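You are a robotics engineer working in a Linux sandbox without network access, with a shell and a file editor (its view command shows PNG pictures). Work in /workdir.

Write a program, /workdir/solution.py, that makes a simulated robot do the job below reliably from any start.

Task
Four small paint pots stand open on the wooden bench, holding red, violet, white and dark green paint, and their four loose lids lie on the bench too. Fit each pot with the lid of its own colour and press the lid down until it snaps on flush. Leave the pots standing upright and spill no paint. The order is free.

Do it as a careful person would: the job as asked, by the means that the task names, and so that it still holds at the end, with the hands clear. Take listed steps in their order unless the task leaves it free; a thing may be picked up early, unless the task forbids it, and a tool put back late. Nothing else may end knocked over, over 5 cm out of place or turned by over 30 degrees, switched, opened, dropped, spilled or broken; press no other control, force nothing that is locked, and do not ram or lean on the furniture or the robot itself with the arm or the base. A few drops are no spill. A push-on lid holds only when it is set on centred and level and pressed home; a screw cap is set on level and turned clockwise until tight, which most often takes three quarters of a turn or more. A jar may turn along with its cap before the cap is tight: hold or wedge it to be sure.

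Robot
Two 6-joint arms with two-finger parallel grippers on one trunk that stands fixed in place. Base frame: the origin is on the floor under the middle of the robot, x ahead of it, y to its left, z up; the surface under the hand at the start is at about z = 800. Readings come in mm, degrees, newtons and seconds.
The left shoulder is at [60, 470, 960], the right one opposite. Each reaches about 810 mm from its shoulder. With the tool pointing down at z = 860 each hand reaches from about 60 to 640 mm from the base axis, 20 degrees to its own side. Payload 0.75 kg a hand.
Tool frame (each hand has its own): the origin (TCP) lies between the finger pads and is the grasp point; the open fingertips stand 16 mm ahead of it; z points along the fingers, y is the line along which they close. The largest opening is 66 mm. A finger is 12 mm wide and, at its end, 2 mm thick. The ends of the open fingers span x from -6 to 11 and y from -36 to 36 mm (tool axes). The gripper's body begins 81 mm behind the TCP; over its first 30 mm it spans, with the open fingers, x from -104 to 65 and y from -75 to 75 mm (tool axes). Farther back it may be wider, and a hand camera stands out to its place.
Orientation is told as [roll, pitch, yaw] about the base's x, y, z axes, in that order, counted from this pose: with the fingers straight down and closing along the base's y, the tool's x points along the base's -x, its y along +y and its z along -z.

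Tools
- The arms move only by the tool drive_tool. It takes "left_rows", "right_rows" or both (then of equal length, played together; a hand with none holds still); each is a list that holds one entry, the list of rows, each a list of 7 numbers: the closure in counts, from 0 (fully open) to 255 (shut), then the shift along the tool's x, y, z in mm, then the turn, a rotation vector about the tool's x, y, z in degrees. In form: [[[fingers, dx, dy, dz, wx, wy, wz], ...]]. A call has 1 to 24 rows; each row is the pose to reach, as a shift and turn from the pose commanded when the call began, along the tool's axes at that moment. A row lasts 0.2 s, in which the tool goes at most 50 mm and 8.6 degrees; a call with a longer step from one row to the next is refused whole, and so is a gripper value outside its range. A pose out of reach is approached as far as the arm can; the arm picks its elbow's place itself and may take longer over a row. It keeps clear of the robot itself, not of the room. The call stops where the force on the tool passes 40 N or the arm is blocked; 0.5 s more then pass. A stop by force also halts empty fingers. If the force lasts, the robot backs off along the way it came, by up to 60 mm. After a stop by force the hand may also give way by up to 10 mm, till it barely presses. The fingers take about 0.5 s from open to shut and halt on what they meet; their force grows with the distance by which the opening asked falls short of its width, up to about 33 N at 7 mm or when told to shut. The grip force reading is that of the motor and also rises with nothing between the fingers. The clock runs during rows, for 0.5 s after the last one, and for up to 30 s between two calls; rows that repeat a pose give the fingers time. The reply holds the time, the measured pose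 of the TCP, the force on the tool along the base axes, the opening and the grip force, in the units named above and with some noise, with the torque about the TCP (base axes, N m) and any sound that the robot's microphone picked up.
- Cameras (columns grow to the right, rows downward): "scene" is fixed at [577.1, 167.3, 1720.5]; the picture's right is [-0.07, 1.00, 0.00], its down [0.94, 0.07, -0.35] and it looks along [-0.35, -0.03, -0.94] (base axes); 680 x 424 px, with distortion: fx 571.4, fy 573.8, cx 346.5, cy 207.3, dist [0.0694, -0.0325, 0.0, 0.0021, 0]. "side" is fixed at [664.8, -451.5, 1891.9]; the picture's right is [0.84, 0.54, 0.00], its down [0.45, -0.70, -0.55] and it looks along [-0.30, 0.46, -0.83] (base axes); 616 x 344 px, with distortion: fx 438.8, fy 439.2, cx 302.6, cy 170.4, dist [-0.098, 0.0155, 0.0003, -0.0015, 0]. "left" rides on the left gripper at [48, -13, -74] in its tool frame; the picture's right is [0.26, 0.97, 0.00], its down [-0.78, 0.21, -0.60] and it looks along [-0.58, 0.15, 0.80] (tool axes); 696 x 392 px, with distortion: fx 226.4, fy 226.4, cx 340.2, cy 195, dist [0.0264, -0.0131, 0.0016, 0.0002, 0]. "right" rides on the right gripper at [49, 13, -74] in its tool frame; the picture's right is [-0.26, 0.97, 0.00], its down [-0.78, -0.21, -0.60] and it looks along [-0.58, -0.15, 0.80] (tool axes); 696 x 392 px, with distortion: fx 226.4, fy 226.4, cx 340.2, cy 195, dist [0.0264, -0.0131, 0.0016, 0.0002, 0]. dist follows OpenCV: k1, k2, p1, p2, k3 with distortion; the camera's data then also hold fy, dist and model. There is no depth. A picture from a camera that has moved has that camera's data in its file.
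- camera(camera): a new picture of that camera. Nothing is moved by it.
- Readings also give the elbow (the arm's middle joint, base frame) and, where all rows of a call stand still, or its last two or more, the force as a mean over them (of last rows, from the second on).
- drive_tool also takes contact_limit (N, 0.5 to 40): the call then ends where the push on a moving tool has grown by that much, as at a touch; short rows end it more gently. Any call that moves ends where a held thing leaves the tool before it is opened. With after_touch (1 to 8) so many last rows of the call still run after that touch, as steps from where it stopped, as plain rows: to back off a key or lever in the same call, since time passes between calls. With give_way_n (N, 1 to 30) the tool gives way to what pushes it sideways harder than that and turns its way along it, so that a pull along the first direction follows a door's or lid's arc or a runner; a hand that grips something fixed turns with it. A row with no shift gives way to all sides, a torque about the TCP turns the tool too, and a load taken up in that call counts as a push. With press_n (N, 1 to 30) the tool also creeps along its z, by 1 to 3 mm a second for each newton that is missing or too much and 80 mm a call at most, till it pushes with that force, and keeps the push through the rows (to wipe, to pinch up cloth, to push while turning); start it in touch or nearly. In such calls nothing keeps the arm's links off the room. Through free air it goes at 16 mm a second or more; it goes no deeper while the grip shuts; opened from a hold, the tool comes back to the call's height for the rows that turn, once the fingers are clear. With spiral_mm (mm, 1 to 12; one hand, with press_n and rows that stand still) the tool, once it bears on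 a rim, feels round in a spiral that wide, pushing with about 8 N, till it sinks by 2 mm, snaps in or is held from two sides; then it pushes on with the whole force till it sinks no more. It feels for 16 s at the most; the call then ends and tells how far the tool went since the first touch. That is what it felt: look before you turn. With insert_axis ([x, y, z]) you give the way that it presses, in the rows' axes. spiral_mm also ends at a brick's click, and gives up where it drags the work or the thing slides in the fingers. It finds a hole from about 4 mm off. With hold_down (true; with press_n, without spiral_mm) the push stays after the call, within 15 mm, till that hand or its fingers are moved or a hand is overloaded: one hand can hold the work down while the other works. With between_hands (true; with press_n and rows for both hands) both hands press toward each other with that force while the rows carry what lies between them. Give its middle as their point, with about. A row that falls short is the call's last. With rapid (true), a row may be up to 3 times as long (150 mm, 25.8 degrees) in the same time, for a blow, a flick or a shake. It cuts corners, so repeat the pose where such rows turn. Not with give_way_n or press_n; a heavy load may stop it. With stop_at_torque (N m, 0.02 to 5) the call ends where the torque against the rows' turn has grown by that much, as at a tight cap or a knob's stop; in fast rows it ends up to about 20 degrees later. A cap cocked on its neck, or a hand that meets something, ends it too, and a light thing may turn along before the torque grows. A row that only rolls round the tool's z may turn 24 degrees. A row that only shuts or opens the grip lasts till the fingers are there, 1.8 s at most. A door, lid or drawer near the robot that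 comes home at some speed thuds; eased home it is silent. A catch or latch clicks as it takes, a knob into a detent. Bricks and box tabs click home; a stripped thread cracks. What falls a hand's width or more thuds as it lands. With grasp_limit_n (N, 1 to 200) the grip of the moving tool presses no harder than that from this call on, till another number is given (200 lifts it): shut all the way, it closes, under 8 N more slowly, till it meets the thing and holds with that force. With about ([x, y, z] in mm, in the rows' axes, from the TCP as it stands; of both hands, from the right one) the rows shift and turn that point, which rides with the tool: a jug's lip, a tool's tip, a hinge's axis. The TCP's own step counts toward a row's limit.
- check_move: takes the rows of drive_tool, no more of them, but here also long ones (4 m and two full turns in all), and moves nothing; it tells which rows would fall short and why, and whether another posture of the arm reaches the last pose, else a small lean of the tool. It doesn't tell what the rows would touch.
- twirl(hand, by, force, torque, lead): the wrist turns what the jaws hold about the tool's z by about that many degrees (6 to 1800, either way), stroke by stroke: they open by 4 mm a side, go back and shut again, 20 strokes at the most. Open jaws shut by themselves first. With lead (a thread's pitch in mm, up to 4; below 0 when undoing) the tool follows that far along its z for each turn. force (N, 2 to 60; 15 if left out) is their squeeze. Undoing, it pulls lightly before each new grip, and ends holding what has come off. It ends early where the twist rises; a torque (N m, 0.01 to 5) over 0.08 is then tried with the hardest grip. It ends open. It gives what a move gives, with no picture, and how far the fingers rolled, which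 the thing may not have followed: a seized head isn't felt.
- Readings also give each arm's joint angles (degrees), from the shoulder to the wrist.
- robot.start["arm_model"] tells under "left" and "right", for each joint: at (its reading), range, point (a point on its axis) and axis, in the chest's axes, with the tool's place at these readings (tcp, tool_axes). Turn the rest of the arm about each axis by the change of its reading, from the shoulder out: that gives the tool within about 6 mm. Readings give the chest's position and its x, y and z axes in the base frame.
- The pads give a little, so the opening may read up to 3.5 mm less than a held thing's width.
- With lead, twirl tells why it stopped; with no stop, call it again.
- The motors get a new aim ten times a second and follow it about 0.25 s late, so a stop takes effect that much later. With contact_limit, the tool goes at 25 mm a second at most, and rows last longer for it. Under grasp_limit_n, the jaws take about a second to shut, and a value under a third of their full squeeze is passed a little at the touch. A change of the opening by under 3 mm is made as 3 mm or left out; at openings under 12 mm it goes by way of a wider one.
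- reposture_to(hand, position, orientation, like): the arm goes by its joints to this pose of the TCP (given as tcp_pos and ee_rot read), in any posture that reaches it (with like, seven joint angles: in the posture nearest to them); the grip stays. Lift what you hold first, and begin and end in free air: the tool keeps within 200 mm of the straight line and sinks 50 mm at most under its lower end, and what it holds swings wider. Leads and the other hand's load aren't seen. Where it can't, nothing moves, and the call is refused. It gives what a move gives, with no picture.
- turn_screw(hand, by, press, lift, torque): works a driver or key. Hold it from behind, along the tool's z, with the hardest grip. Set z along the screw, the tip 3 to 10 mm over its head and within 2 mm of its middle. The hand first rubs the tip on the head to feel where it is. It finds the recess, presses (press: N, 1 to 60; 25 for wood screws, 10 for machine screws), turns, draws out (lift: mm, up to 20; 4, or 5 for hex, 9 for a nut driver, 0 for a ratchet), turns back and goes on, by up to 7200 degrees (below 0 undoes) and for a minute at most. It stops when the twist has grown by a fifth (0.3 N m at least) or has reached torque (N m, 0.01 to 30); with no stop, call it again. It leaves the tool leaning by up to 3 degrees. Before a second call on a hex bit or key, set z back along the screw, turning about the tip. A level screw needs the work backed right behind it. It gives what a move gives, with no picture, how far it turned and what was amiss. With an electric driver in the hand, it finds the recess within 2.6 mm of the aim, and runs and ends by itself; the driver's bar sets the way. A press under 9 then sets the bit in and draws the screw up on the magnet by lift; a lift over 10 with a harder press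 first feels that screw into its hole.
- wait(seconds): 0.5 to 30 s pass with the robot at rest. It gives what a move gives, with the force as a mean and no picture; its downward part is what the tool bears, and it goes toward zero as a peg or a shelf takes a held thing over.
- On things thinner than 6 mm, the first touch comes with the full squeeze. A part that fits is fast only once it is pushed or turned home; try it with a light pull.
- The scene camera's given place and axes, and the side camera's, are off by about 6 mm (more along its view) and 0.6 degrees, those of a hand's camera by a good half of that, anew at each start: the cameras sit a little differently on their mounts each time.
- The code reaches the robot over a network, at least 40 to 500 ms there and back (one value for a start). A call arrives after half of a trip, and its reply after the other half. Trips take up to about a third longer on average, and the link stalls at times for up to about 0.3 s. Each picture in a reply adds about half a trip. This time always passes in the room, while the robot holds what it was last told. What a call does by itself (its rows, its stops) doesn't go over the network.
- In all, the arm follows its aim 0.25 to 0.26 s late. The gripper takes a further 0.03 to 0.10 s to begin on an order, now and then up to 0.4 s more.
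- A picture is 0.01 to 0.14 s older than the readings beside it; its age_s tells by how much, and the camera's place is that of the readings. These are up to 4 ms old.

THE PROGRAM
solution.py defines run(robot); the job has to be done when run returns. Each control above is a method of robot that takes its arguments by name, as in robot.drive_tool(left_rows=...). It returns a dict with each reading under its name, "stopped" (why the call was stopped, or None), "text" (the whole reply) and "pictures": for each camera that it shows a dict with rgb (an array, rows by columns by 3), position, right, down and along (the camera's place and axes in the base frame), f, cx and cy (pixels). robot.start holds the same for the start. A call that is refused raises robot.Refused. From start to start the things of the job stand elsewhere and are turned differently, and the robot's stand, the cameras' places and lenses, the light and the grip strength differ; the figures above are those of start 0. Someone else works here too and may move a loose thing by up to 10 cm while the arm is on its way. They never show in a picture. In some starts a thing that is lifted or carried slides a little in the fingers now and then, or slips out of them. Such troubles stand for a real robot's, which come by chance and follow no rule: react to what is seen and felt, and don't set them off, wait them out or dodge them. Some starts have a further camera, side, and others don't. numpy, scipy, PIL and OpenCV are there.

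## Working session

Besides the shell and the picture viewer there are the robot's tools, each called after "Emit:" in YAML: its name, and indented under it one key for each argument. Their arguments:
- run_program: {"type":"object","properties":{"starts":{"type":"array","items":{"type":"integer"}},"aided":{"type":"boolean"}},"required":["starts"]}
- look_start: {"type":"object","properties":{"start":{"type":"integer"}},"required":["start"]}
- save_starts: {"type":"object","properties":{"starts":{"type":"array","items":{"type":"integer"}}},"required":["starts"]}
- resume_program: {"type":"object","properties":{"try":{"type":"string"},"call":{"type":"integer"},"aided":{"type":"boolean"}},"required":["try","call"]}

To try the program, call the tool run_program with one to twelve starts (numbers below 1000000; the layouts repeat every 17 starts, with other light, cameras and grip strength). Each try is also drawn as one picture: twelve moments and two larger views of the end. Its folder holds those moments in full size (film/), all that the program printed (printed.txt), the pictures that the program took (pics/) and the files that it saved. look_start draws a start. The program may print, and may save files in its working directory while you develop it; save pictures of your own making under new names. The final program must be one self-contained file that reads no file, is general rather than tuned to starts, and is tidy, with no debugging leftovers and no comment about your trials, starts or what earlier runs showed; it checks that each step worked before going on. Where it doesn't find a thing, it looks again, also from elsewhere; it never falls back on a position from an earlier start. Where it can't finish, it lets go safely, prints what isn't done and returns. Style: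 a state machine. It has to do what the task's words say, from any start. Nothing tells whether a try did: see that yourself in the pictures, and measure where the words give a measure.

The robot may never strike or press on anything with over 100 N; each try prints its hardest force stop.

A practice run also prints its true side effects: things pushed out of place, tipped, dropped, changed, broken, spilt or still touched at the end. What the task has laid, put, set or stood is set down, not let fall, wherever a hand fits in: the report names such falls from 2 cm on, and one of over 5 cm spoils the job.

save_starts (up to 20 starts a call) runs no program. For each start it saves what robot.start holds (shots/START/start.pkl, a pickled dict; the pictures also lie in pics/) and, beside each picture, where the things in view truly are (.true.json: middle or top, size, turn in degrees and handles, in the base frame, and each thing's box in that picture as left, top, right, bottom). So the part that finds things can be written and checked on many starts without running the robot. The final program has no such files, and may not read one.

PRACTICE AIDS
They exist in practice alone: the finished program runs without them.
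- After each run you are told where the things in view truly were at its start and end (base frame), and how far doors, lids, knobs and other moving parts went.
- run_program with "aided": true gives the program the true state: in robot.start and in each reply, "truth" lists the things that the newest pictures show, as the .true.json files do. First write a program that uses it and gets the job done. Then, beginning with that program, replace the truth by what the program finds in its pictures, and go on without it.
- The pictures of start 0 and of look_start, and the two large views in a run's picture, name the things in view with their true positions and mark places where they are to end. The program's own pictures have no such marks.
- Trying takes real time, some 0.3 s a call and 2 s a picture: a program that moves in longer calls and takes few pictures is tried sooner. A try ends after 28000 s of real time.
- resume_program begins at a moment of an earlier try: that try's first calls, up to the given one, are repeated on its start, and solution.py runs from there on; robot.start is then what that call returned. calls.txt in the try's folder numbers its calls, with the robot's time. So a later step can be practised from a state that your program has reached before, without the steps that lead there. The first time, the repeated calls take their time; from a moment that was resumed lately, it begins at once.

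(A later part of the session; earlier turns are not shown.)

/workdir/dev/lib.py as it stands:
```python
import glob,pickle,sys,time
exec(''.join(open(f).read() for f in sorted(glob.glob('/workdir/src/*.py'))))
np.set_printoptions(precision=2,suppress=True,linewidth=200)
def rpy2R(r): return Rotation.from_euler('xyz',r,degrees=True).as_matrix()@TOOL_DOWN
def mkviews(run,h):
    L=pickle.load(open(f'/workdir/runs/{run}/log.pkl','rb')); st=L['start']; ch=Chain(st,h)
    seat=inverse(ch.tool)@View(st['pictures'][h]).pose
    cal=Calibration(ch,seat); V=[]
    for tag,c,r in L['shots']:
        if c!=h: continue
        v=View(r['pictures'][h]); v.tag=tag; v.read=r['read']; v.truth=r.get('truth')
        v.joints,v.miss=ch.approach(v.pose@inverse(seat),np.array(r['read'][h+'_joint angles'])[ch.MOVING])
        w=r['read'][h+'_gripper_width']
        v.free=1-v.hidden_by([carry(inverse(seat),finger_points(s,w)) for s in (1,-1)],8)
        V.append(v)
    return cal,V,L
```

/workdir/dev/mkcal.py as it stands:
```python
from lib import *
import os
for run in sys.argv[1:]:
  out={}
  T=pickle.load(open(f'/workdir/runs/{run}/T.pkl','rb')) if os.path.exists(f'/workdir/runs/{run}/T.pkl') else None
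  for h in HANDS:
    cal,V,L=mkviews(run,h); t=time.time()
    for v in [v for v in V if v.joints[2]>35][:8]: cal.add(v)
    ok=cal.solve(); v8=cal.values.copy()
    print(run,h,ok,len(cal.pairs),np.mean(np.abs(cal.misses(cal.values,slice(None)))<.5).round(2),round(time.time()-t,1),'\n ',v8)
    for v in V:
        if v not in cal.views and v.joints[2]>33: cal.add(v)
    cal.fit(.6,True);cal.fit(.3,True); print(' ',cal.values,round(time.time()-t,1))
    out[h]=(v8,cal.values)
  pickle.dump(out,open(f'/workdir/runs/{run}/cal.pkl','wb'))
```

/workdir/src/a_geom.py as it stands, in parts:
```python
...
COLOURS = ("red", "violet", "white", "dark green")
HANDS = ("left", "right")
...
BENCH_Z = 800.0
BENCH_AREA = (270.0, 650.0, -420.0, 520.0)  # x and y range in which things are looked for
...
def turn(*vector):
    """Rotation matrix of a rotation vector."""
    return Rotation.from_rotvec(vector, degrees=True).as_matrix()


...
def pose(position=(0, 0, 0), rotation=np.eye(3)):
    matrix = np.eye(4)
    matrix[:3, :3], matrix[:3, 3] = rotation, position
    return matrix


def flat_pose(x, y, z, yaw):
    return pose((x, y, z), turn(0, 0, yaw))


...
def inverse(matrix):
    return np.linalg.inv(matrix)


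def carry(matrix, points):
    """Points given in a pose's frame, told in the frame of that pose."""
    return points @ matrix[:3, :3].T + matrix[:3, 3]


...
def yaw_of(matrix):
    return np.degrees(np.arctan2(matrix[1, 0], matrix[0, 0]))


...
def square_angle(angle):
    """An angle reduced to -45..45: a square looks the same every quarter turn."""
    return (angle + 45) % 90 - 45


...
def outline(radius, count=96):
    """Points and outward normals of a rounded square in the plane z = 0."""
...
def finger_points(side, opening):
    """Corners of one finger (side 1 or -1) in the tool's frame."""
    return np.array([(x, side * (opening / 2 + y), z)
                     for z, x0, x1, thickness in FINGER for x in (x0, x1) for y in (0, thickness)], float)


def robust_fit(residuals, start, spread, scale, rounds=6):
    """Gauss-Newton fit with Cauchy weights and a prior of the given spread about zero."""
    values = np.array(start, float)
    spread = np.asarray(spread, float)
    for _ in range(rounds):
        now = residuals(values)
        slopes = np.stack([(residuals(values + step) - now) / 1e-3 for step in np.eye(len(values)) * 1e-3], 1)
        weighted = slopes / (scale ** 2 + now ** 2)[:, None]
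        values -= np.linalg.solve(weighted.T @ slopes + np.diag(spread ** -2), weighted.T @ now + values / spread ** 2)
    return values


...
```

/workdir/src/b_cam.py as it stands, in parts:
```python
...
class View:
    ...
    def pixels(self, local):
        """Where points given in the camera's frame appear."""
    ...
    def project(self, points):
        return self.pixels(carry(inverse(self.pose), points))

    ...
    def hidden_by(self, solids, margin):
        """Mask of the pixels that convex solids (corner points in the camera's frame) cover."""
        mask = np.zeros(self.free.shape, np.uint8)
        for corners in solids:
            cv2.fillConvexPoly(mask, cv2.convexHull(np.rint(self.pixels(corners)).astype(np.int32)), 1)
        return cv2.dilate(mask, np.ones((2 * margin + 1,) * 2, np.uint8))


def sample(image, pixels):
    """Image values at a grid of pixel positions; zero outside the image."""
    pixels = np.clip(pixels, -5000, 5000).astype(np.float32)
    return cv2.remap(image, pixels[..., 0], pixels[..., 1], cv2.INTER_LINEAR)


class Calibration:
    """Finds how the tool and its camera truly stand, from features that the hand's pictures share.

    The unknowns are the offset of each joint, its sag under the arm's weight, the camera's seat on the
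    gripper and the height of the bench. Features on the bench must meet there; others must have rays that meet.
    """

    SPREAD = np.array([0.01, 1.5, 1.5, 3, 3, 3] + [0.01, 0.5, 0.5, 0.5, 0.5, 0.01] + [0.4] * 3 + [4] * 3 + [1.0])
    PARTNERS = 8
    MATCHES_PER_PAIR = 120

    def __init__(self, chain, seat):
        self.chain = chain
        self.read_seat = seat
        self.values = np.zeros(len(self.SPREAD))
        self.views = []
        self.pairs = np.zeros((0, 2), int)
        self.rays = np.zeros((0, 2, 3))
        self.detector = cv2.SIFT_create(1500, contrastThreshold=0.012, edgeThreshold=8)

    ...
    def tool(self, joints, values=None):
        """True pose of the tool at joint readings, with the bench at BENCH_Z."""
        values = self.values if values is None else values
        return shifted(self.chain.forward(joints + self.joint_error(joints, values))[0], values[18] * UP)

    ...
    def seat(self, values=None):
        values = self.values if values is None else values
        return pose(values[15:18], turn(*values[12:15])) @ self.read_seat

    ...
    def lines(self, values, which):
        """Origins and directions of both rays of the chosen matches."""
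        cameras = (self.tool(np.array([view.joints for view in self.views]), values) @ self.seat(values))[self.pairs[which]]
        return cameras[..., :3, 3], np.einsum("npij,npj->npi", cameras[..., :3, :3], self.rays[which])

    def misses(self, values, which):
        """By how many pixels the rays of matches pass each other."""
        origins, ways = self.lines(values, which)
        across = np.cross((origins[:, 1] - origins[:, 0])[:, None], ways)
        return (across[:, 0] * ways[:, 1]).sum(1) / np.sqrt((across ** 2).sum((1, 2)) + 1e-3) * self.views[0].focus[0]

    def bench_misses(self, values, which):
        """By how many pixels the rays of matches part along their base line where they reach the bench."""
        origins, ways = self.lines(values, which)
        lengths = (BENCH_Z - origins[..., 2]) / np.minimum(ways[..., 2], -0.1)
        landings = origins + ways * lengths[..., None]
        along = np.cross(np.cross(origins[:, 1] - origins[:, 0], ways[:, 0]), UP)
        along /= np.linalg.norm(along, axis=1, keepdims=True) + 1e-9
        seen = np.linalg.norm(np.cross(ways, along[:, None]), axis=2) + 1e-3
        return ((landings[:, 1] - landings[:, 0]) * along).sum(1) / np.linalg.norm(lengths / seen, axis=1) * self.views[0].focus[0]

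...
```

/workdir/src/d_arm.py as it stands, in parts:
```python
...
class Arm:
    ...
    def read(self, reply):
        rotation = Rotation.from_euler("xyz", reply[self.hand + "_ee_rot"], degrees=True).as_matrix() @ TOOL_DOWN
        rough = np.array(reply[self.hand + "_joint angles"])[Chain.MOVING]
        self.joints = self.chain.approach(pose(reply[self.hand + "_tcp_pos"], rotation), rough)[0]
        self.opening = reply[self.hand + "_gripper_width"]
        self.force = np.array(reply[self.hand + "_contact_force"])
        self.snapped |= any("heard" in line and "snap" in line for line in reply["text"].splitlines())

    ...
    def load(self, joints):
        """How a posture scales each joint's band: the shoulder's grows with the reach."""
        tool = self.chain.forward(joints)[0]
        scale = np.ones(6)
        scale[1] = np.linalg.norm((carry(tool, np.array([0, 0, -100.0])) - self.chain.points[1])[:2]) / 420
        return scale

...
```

View /tmp/c.png

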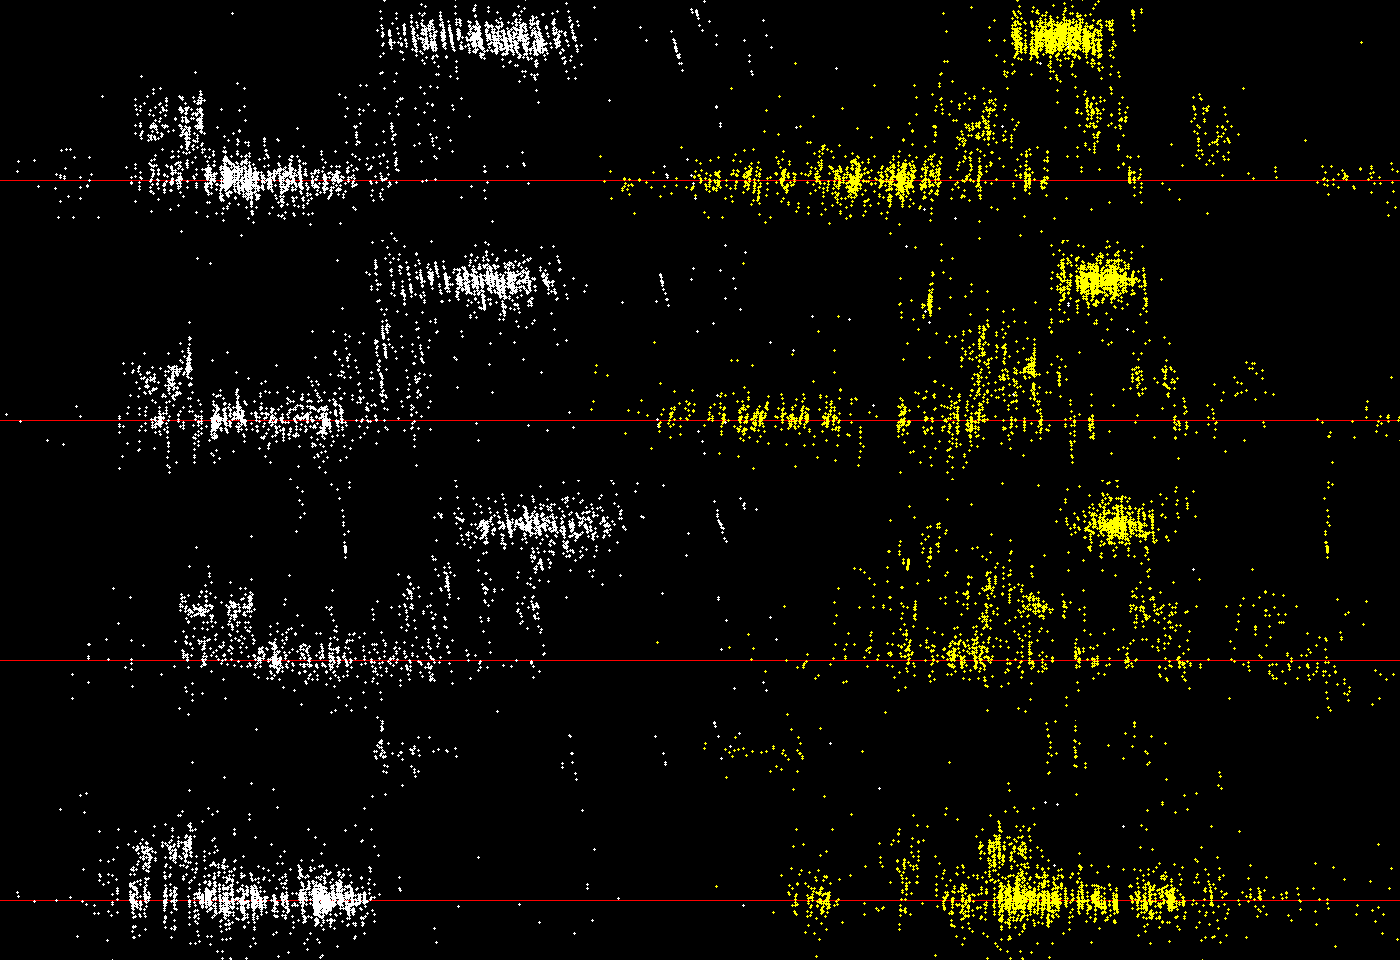

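```bash
cd /workdir; python3 - <<'E'
s=open('src/b_cam.py').read()
a=s.index('    def bench_misses(self')
s=s[:a]+'''    def crossings(self, values, which):
        """Where the rays of matches cross, and by how many pixels a millimetre of height shows there."""
        origins, ways = self.lines(values, which)
        across = np.cross(ways[:, 0], ways[:, 1])
        parallax = np.linalg.norm(across, axis=1) + 1e-9
        lengths = (np.cross(origins[:, 1] - origins[:, 0], ways[:, 1]) * across).sum(1) / parallax ** 2
        points = origins[:, 0] + ways[:, 0] * lengths[:, None]
        return points, self.views[0].focus[0] * parallax / np.maximum(lengths, 50) / np.sqrt(2)

    def fit(self, scale, with_bench=True):
        """Improve the unknowns with the matches that agree to about so many pixels."""
        meeting = np.flatnonzero(np.abs(self.misses(self.values, slice(None))) < 6 * scale)
        points, gain = self.crossings(self.values, meeting)
        low = with_bench & (gain > self.LEAST_GAIN) & (np.abs(points[:, 2] - BENCH_Z) < 2.5)

        def residuals(values):
            heights = self.crossings(values, meeting[low])[0][:, 2] - BENCH_Z
            return np.r_[self.misses(values, meeting), heights * gain[low]]

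        self.values = robust_fit(residuals, self.values, self.SPREAD, scale, rounds=3)
        for view in self.views:
            view.pose = self.tool(view.joints) @ self.seat()

    def bench_height(self):
        """Height of the lowest crowded level among the matched features."""
        points, gain = self.crossings(self.values, np.abs(self.misses(self.values, slice(None))) < 0.6)
        x, _, z = points.T
        heights = z[(gain > self.LEAST_GAIN) & (np.abs(z - BENCH_Z) < 30) & (x > BENCH_AREA[0] + 30)]
        if len(heights) < 20:
            return None
        crowd = (np.abs(heights[:, None] - heights) < 1.0).sum(1)
        level = heights[crowd >= 0.3 * crowd.max()].min()
        for _ in range(3):
            level = np.median(heights[np.abs(heights - level) < 2.0])
        return level

    def solve(self):
        """Fit the unknowns afresh. False if the pictures do not bear the result out."""
        if len(self.pairs) < 200:
            return False
        self.values = np.zeros(len(self.SPREAD))
        for scale in (4, 2, 1, 0.4):
            self.fit(scale, with_bench=False)
        height = self.bench_height()
        if height is None:
            return False
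        self.values[18] += BENCH_Z - height
        self.fit(0.3)
        return np.mean(np.abs(self.misses(self.values, slice(None))) < 0.5) > 0.4
'''
s=s.replace('''    MATCHES_PER_PAIR = 120
''','''    MATCHES_PER_PAIR = 120
    LEAST_GAIN = 0.12
''').replace('[4] * 3 + [1.0])','[4] * 3 + [3.0])')
open('src/b_cam.py','w').write(s)
E
cd dev; python3 mkcal.py 012_start0 012_start6 012_start7 012_start10 011_start2 011_start4 011_start5
```

```text
012_start0 left True 2450 0.78 2.2 
  [ 0.   -0.52  0.59  1.38 -0.27 -3.96  0.   -0.17  0.13  0.33  0.46  0.   -0.11 -0.03  0.07 -0.1   2.08  0.65 -0.15]
  [ 0.   -0.18  0.28  1.32 -0.18 -3.96  0.   -0.11  0.04  0.34  0.6   0.   -0.15 -0.04  0.07 -0.26  1.98  0.52 -0.49] 5.5
012_start0 right True 2320 0.85 1.9 
  [-0.   -0.37  0.17  0.06  2.01 -0.95  0.   -0.03 -0.02  0.27  0.1   0.    0.03 -0.26 -0.02 -4.2  -2.28  3.26 -2.6 ]
  [-0.    0.38  0.27  0.02  1.97 -1.03  0.    0.07  0.09  0.11 -0.01  0.    0.01 -0.23 -0.02 -4.46 -2.1   3.27  3.  ] 5.2
012_start6 left True 2649 0.8 1.9 
  [-0.    0.11 -0.39 -0.17  0.11 -0.62  0.    0.03 -0.06  0.63  0.46 -0.   -0.09 -0.01  0.01  1.55 -1.67 -0.61 -2.87]
  [-0.   -0.01 -0.1  -0.14  0.05 -0.6   0.   -0.13  0.11  0.48  0.24 -0.   -0.09  0.01  0.01  1.51 -1.73 -0.17 -1.41] 4.7
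012_start6 right True 2319 0.84 2.0 
  [-0.    0.02 -0.16 -2.38 -0.64  3.11  0.   -0.03  0.04  0.4   0.33 -0.   -0.11  0.08  0.06 -0.06  3.21 -5.3  -2.93]
  [ 0.    0.37 -0.28 -2.37 -0.57  3.11  0.   -0.01  0.03  0.04  0.01 -0.   -0.14  0.08  0.06 -0.02  3.05 -4.2  -0.14] 5.3
012_start7 left True 2937 0.81 1.9 
  [-0.    0.02 -0.43  0.9   0.59  2.08  0.   -0.05  0.17  0.53  0.3   0.   -0.1  -0.01 -0.04  0.35  1.54 -1.48 -4.34]
  [ 0.    0.11 -0.48  0.99  0.51  2.08  0.   -0.04 -0.11  0.26  0.27  0.   -0.11  0.03 -0.04  0.21  1.36 -0.24 -0.85] 5.1
012_start7 right True 2424 0.84 1.9 
  [ 0.   -0.26 -0.14 -3.23  0.23 -0.01  0.    0.01 -0.06  0.07  0.1   0.   -0.04 -0.21 -0.   -4.59 -1.4   3.81 -3.7 ]
  [-0.    0.1  -0.29 -3.24  0.22  0.01  0.    0.1  -0.08  0.09 -0.    0.   -0.06 -0.2   0.   -4.57 -1.45  3.59 -2.38] 4.4
012_start10 left True 2558 0.78 1.9 
  [-0.    0.19  0.36 -1.13  1.3  -0.4   0.   -0.26  0.35  0.15 -0.29 -0.    0.33  0.4   0.01 -1.27 -1.04  0.06  1.82]
  [-0.    0.19  0.29 -1.    1.25 -0.33  0.   -0.12  0.12  0.19 -0.   -0.    0.25  0.4   0.01 -1.28 -1.29  0.17  2.31] 4.9
012_start10 right True 1990 0.83 1.8 
  [ 0.    0.23 -0.16  1.87 -0.32  1.64  0.    0.05 -0.17 -0.07  0.51  0.    0.01 -0.31  0.03 -0.88 -0.15  2.75  0.77]
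  [ 0.    0.16 -0.24  1.86 -0.3   1.64  0.    0.01 -0.11 -0.14  0.19  0.    0.01 -0.31  0.03 -0.93 -0.5   3.06  0.97] 4.5
011_start2 left True 2589 0.8 2.0 
  [-0.    0.12 -0.13  1.82 -1.23 -0.9   0.   -0.08 -0.12  0.51  0.92 -0.   -0.13  0.29  0.02  2.34 -4.62 -6.48 -0.09]
  [ 0.   -0.04  0.02  1.82 -1.28 -0.87  0.   -0.2  -0.08  0.34  0.85 -0.   -0.13  0.31  0.02  2.04 -4.76 -5.68  0.57] 4.4
011_start2 right True 2716 0.83 2.1 
  [ 0.    0.16  0.14 -0.37  0.07 -3.83  0.   -0.22  0.09 -0.12 -0.12  0.    0.28  0.05 -0.07 -5.69 -3.    5.17  3.29]
  [-0.   -0.01  0.39 -0.36  0.14 -3.88  0.   -0.06  0.31  0.09 -0.1   0.    0.21  0.04 -0.07 -5.68 -3.08  4.32  0.44] 4.4
011_start4 left True 2811 0.83 1.9 
  [-0.    0.1  -0.55 -0.11 -1.55 -1.76  0.    0.15  0.24  0.45 -0.05 -0.   -0.01 -0.16  0.03 -3.95 -0.01 -1.68 -4.82]
  [ 0.    0.12 -0.44 -0.11 -1.64 -1.71  0.    0.06  0.18  0.03 -0.12 -0.   -0.   -0.11  0.03 -4.23  0.03 -0.38 -2.36] 4.1
011_start4 right True 2595 0.85 1.2 
  [-0.    0.47 -0.55  0.55  0.79 -0.24  0.    0.02 -0.05  0.02  0.    0.    0.03  0.02 -0.   -3.35 -1.65  2.63  1.17]
  [-0.    0.48 -0.7   0.58  0.78 -0.19  0.    0.08 -0.21  0.13  0.21  0.    0.06  0.02 -0.   -3.3  -1.61  2.31  0.26] 2.6
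011_start5 left True 2622 0.8 1.2 
  [ 0.   -1.04  1.19  0.5  -1.34  0.54  0.   -0.41  0.63  0.44 -0.08 -0.   -0.31 -0.07 -0.01  0.8   1.08 -3.55 -2.37]
  [ 0.   -0.8   0.79  0.44 -1.35  0.52  0.   -0.32  0.29  0.39  0.21 -0.   -0.3  -0.08 -0.01  0.83  1.06 -2.99 -1.63] 2.6
011_start5 right True 2916 0.88 1.2 
  [-0.    0.61 -0.13 -0.77 -2.05 -3.14  0.   -0.11  0.24 -0.13 -0.07  0.    0.37 -0.43 -0.06 -2.64  2.07  4.59  3.44]
  [ 0.    0.48 -0.29 -0.74 -2.06 -3.09  0.   -0.04  0.09  0.03  0.02  0.    0.4  -0.4  -0.06 -2.73  2.02  4.54  1.63] 2.5
```

```bash
cd /workdir; cat > src/c_see.py <<'E'


# ---------------------------------------------------------------- outlines

def nudged(matrix, values):
    """A pose shifted and turned along its own axes."""
    return matrix @ pose(values[:3], turn(*values[3:6]))


def find_edges(view, points, reach, contrast):
    """The strongest edge within reach of each point of a closed outline: its pixel, the normal and a weight."""
    pixels = view.project(points)
    along = np.roll(pixels, -1, 0) - np.roll(pixels, 1, 0)
    normals = along[:, ::-1] * [1, -1] / (np.linalg.norm(along, axis=1, keepdims=True) + 1e-9)
    steps = np.arange(-reach - 2, reach + 2.1, 0.25)
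    grid = pixels[:, None] + steps[:, None] * normals[:, None]
    profiles = ndimage.gaussian_filter1d(sample(view.rgb.astype(np.float32), grid) @ contrast, 1.0, axis=0, mode="wrap")
    slopes = np.linalg.norm(ndimage.gaussian_filter1d(profiles, 2.5, axis=1, order=1, mode="nearest"), axis=2) * 4
    peaks = (slopes >= np.roll(slopes, 1, 1)) & (slopes > np.roll(slopes, -1, 1)) & (np.abs(steps) <= reach)
    best = np.argmax(peaks * slopes * np.exp(-0.5 * (steps / reach) ** 2), 1).clip(1, len(steps) - 2)
    before, top, after = (slopes[np.arange(len(points)), best + k] for k in (-1, 0, 1))
    offsets = steps[best] + 0.125 * (after - before) / np.maximum(2 * top - before - after, 1e-6)
    seen = peaks.any(1) & (sample(view.free, grid).min(1) > 0)
    return pixels + np.where(seen, offsets, 0)[:, None] * normals, normals, seen * top / np.hypot(top, 6.0)


def fit_outline(views, radius, start, spread, contrast=np.eye(3), reaches=(6, 3, 2, 2)):
    """Pose of a rounded square whose outline meets the edges in the views, and the share that does in each."""
    rim = outline(radius, 160)[0]
    values = np.zeros(6)
    for reach in reaches:
        edges = [find_edges(view, carry(nudged(start, values), rim), reach, contrast) for view in views]

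        def gaps(values):
            points = carry(nudged(start, values), rim)
            return np.array([((view.project(points) - pixels) * normals).sum(1) for view, (pixels, normals, _) in zip(views, edges)])

        weights = np.array([weight for *_, weight in edges])
        values = robust_fit(lambda v: gaps(v).ravel(), values, spread, reach / 5, 3, weights.ravel() ** 2 / 4)
    return nudged(start, values), ((np.abs(gaps(values)) < 1.0) * weights).mean(1)
E
python3 - <<'E'
s=open('/workdir/src/a_geom.py').read()
s=s.replace("def robust_fit(residuals, start, spread, scale, rounds=6):","def robust_fit(residuals, start, spread, scale, rounds, weights=1.0):")
s=s.replace("weighted = slopes / (scale ** 2 + now ** 2)[:, None]","weighted = slopes * (weights / (scale ** 2 + now ** 2))[:, None]")
open('/workdir/src/a_geom.py','w').write(s)
E
cat >> dev/lib.py <<'E'
def calviews(run,h,k=1):
    cal,V,L=mkviews(run,h); cal.values=pickle.load(open(f'/workdir/runs/{run}/cal.pkl','rb'))[h][k]
    for v in V:
        v.pose=cal.tool(v.joints)@cal.seat()
        v.free=1-v.hidden_by([carry(inverse(cal.seat()),finger_points(s,v.read[h+'_gripper_width'])) for s in (1,-1)],5)
    return cal,V,L
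def draw(v,T,r,sc=3,n=130,col=(0,255,255)):
    c=v.project(T[:3,3]); o=np.rint(c).astype(int)-n//2
    im=cv2.warpAffine(v.rgb,np.array([[sc,0,-o[0]*sc],[0,sc,-o[1]*sc]],float),(n*sc,n*sc),flags=cv2.INTER_CUBIC)
    for p in (v.project(carry(T,outline(r,48)[0]))-o)*sc: cv2.circle(im,tuple(np.rint(p*16).astype(int)),12,col,-1,cv2.LINE_AA,4)
    return im
def grid(ims,cols,out='/tmp/c.png'):
    ims=list(ims)+[ims[0]*0]*(-len(ims)%cols)
    cv2.imwrite(out,np.vstack([np.hstack(ims[i:i+cols]) for i in range(0,len(ims),cols)])[...,::-1])
E
cat > dev/t5.py <<'E'
from lib import *
K=float(sys.argv[1]); R=float(sys.argv[2]) if len(sys.argv)>2 else 24.5
AX={'red':(150,20,25),'violet':(80,70,130),'white':(120,128,126),'dark green':(15,70,50)}
res={c:[] for c in COLOURS}; ims=[]
for run in ('012_start0','012_start6','012_start7','012_start10'):
  T=pickle.load(open(f'/workdir/runs/{run}/T.pkl','rb'))
  for h in HANDS:
    cal,V,L=calviews(run,h)
    for c in COLOURS:
        W=[v for v in V if v.tag==c+' pot' and v.joints[2]>30]
        if not W: continue
        a=np.array(AX[c],float); a/=np.linalg.norm(a); M=np.eye(3)-K*np.outer(a,a)
        t=T[c+' paint pot']; P=flat_pose(*t['centre'][:2],860,t['yaw'])
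        P,sh=fit_outline(W,R,P,[9,9,.01,.01,.01,9],M,(10,6,3,2,2))
        Pz,_=fit_outline(W,R,P,[9,9,9,.01,.01,9],M,(3,2,2))
        print(run,c[:5],'vs truth',(P[:2,3]-t['centre'][:2]),round(yaw_of(P)-t['yaw'],1),'freez',(Pz-P)[:3,3],sh,end=' | ')
        for v in W:
            Q,s=fit_outline([v],R,P,[9,9,.01,.01,.01,9],M,(3,2,2)); d=P[:3,3]-v.pose[:3,3]; u=d[:2]/np.linalg.norm(d[:2]); e=(Q-P)[:2,3]
            ob=np.degrees(np.arctan2(np.linalg.norm(d[:2]),-d[2])); res[c].append([ob,e@u,u[0]*e[1]-u[1]*e[0],square_angle(yaw_of(Q)-yaw_of(P)),s[0]])
            print(f'{ob:.0f}:{e@u:+.1f}',end=' ')
            if run[-1]=='7': ims.append(draw(v,P,R))
        print()
for c in COLOURS: r=np.array(res[c]); r=r[r[:,4]>.4]; print(c,len(r),r.mean(0),r.std(0))
grid(ims[5:],5)
E
cd dev; python3 t5.py 0.75; python3 t5.py 0 | tail -4; python3 t5.py 0.95 | tail -4;  python3 t5.py 0.75 >/dev/null
```

```text
012_start0 red vs truth [-1.69 -3.56] -0.9 freez [ 0.1  -0.14 -1.  ] [0.83 0.56 0.59 0.66 0.62] | 9:+0.1 21:+0.1 26:+0.2 42:-0.7 21:-0.1 
012_start0 viole vs truth [-3.26 -3.74] -1.0 freez [ 0.16 -0.23 -1.31] [0.76 0.66 0.45 0.69 0.6 ] | 8:+0.2 22:+0.1 24:-0.5 43:-0.6 19:-0.3 
012_start0 white vs truth [-1.58 -3.17] 1.1 freez [-0.25 -0.05 -0.23] [0.04 0.18 0.12 0.26 0.2 ] | 26:-1.6 47:-1.0 36:-1.4 60:+0.1 40:+0.7 
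012_start0 dark  vs truth [-4.7 -0.2] -3.8 freez [-0.74  0.24 -0.51] [0.25 0.3  0.18 0.3  0.32] | 13:-0.6 26:-0.2 30:-0.5 48:-2.3 26:-0.7 
012_start6 red vs truth [-0.05  0.23] -0.3 freez [ 0.14 -0.12 -0.77] [0.77 0.72 0.46 0.65 0.7 ] | 10:+0.1 22:+0.0 28:-0.8 45:-0.8 22:-0.1 
012_start6 viole vs truth [-1.18  0.49] -1.3 freez [ 0.76 -0.02 -0.85] [0.45 0.45 0.43 0.77 0.69] | 17:+0.3 31:-0.6 35:-0.8 54:+0.5 31:+0.5 
012_start6 white vs truth [ 0.69 -2.94] -1.5 freez [ 0.55  0.2  -0.6 ] [0.12 0.27 0.14 0.33 0.17] | 27:-0.6 47:+0.7 36:-1.0 59:+0.2 42:+0.5 
012_start6 dark  vs truth [ 4.22 -5.06] -3.7 freez [ 1.74 -1.17 -1.86] [0.34 0.32 0.35 0.38 0.33] | 14:+0.8 32:+0.1 20:+0.1 44:-1.7 26:-0.7 
012_start7 red vs truth [-0.65 -1.78] -1.9 freez [ 0.22  0.14 -1.62] [0.79 0.72 0.62 0.41 0.78] | 9:+0.0 19:-0.2 26:-0.5 41:-1.5 20:-0.2 
012_start7 viole vs truth [-2.11 -2.29] -2.7 freez [ 0.57  0.01 -1.34] [0.52 0.55 0.43 0.6  0.66] | 13:+0.1 26:+0.2 29:-0.9 48:-0.8 26:-0.0 
012_start7 white vs truth [ 8.2  -1.83] 0.2 freez [ 0.39 -3.63  1.25] [0.29 0.18 0.26] | 49:-1.7 58:-1.1 44:-0.5 
012_start7 dark  vs truth [ 2.02 -2.52] 3.7 freez [ 1.24 -0.2  -1.26] [0.23 0.31 0.31 0.35 0.28] | 36:-0.9 45:-0.2 48:-0.2 58:-0.1 46:-0.6 
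012_start10 red vs truth [-5.21  2.81] -0.1 freez [ 0.11  0.07 -1.31] [0.85 0.7  0.73 0.48 0.83] | 8:+0.0 18:-0.1 25:-0.3 40:-2.1 19:-0.2 
012_start10 viole vs truth [-4.33  3.72] -1.1 freez [ 0.21 -0.16 -1.24] [0.47 0.56 0.44 0.67 0.51] | 12:+0.0 26:+0.3 30:-1.0 47:-0.9 26:-0.4 
012_start10 white vs truth [-3.56  4.89] -0.0 freez [ 0.16  0.12 -0.23] [0.4  0.71 0.45 0.72 0.69] | 27:+0.2 47:-0.1 37:+0.1 61:-0.8 42:-0.2 
012_start10 dark  vs truth [-3.36  4.97] -0.0 freez [ 0.9   0.44 -1.25] [0.26 0.52 0.35 0.47 0.57] | 25:+0.7 42:-0.5 40:-0.2 58:-0.5 39:-0.1 
red 20 [23.49 -0.36 -0.02  0.51  0.72] [10.92  0.56  0.18  1.09  0.08]
violet 20 [28.46 -0.24 -0.07  1.04  0.64] [12.13  0.49  0.26  1.71  0.11]
white 7 [47.49 -0.24 -1.53 -0.61  0.59] [11.84  0.5   2.69  2.14  0.16]
dark green 10 [39.35 -0.46 -0.99  1.25  0.56] [13.52  0.91  1.04  3.94  0.13]
red 20 [23.5  -0.35 -0.01  0.43  0.74] [10.92  0.58  0.19  0.9   0.07]
violet 19 [29.31 -0.23 -0.07  0.13  0.63] [11.83  0.41  0.28  2.04  0.1 ]
white 7 [49.55  0.16  0.37  2.16  0.56] [9.55 0.27 0.7  2.92 0.15]
dark green 11 [38.08  0.08 -0.31  0.41  0.51] [10.71  0.57  0.66  3.97  0.11]
red 20 [23.49 -0.36 -0.02  0.54  0.72] [10.92  0.56  0.18  1.1   0.08]
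violet 20 [28.48 -0.32 -0.06  0.96  0.62] [12.13  0.52  0.24  1.45  0.1 ]
white 9 [47.93 -0.38 -0.87 -1.05  0.63] [9.08 0.53 1.97 1.91 0.12]
dark green 9 [38.06 -0.67 -0.79  2.16  0.58] [12.11  0.88  0.69  3.55  0.12]
```

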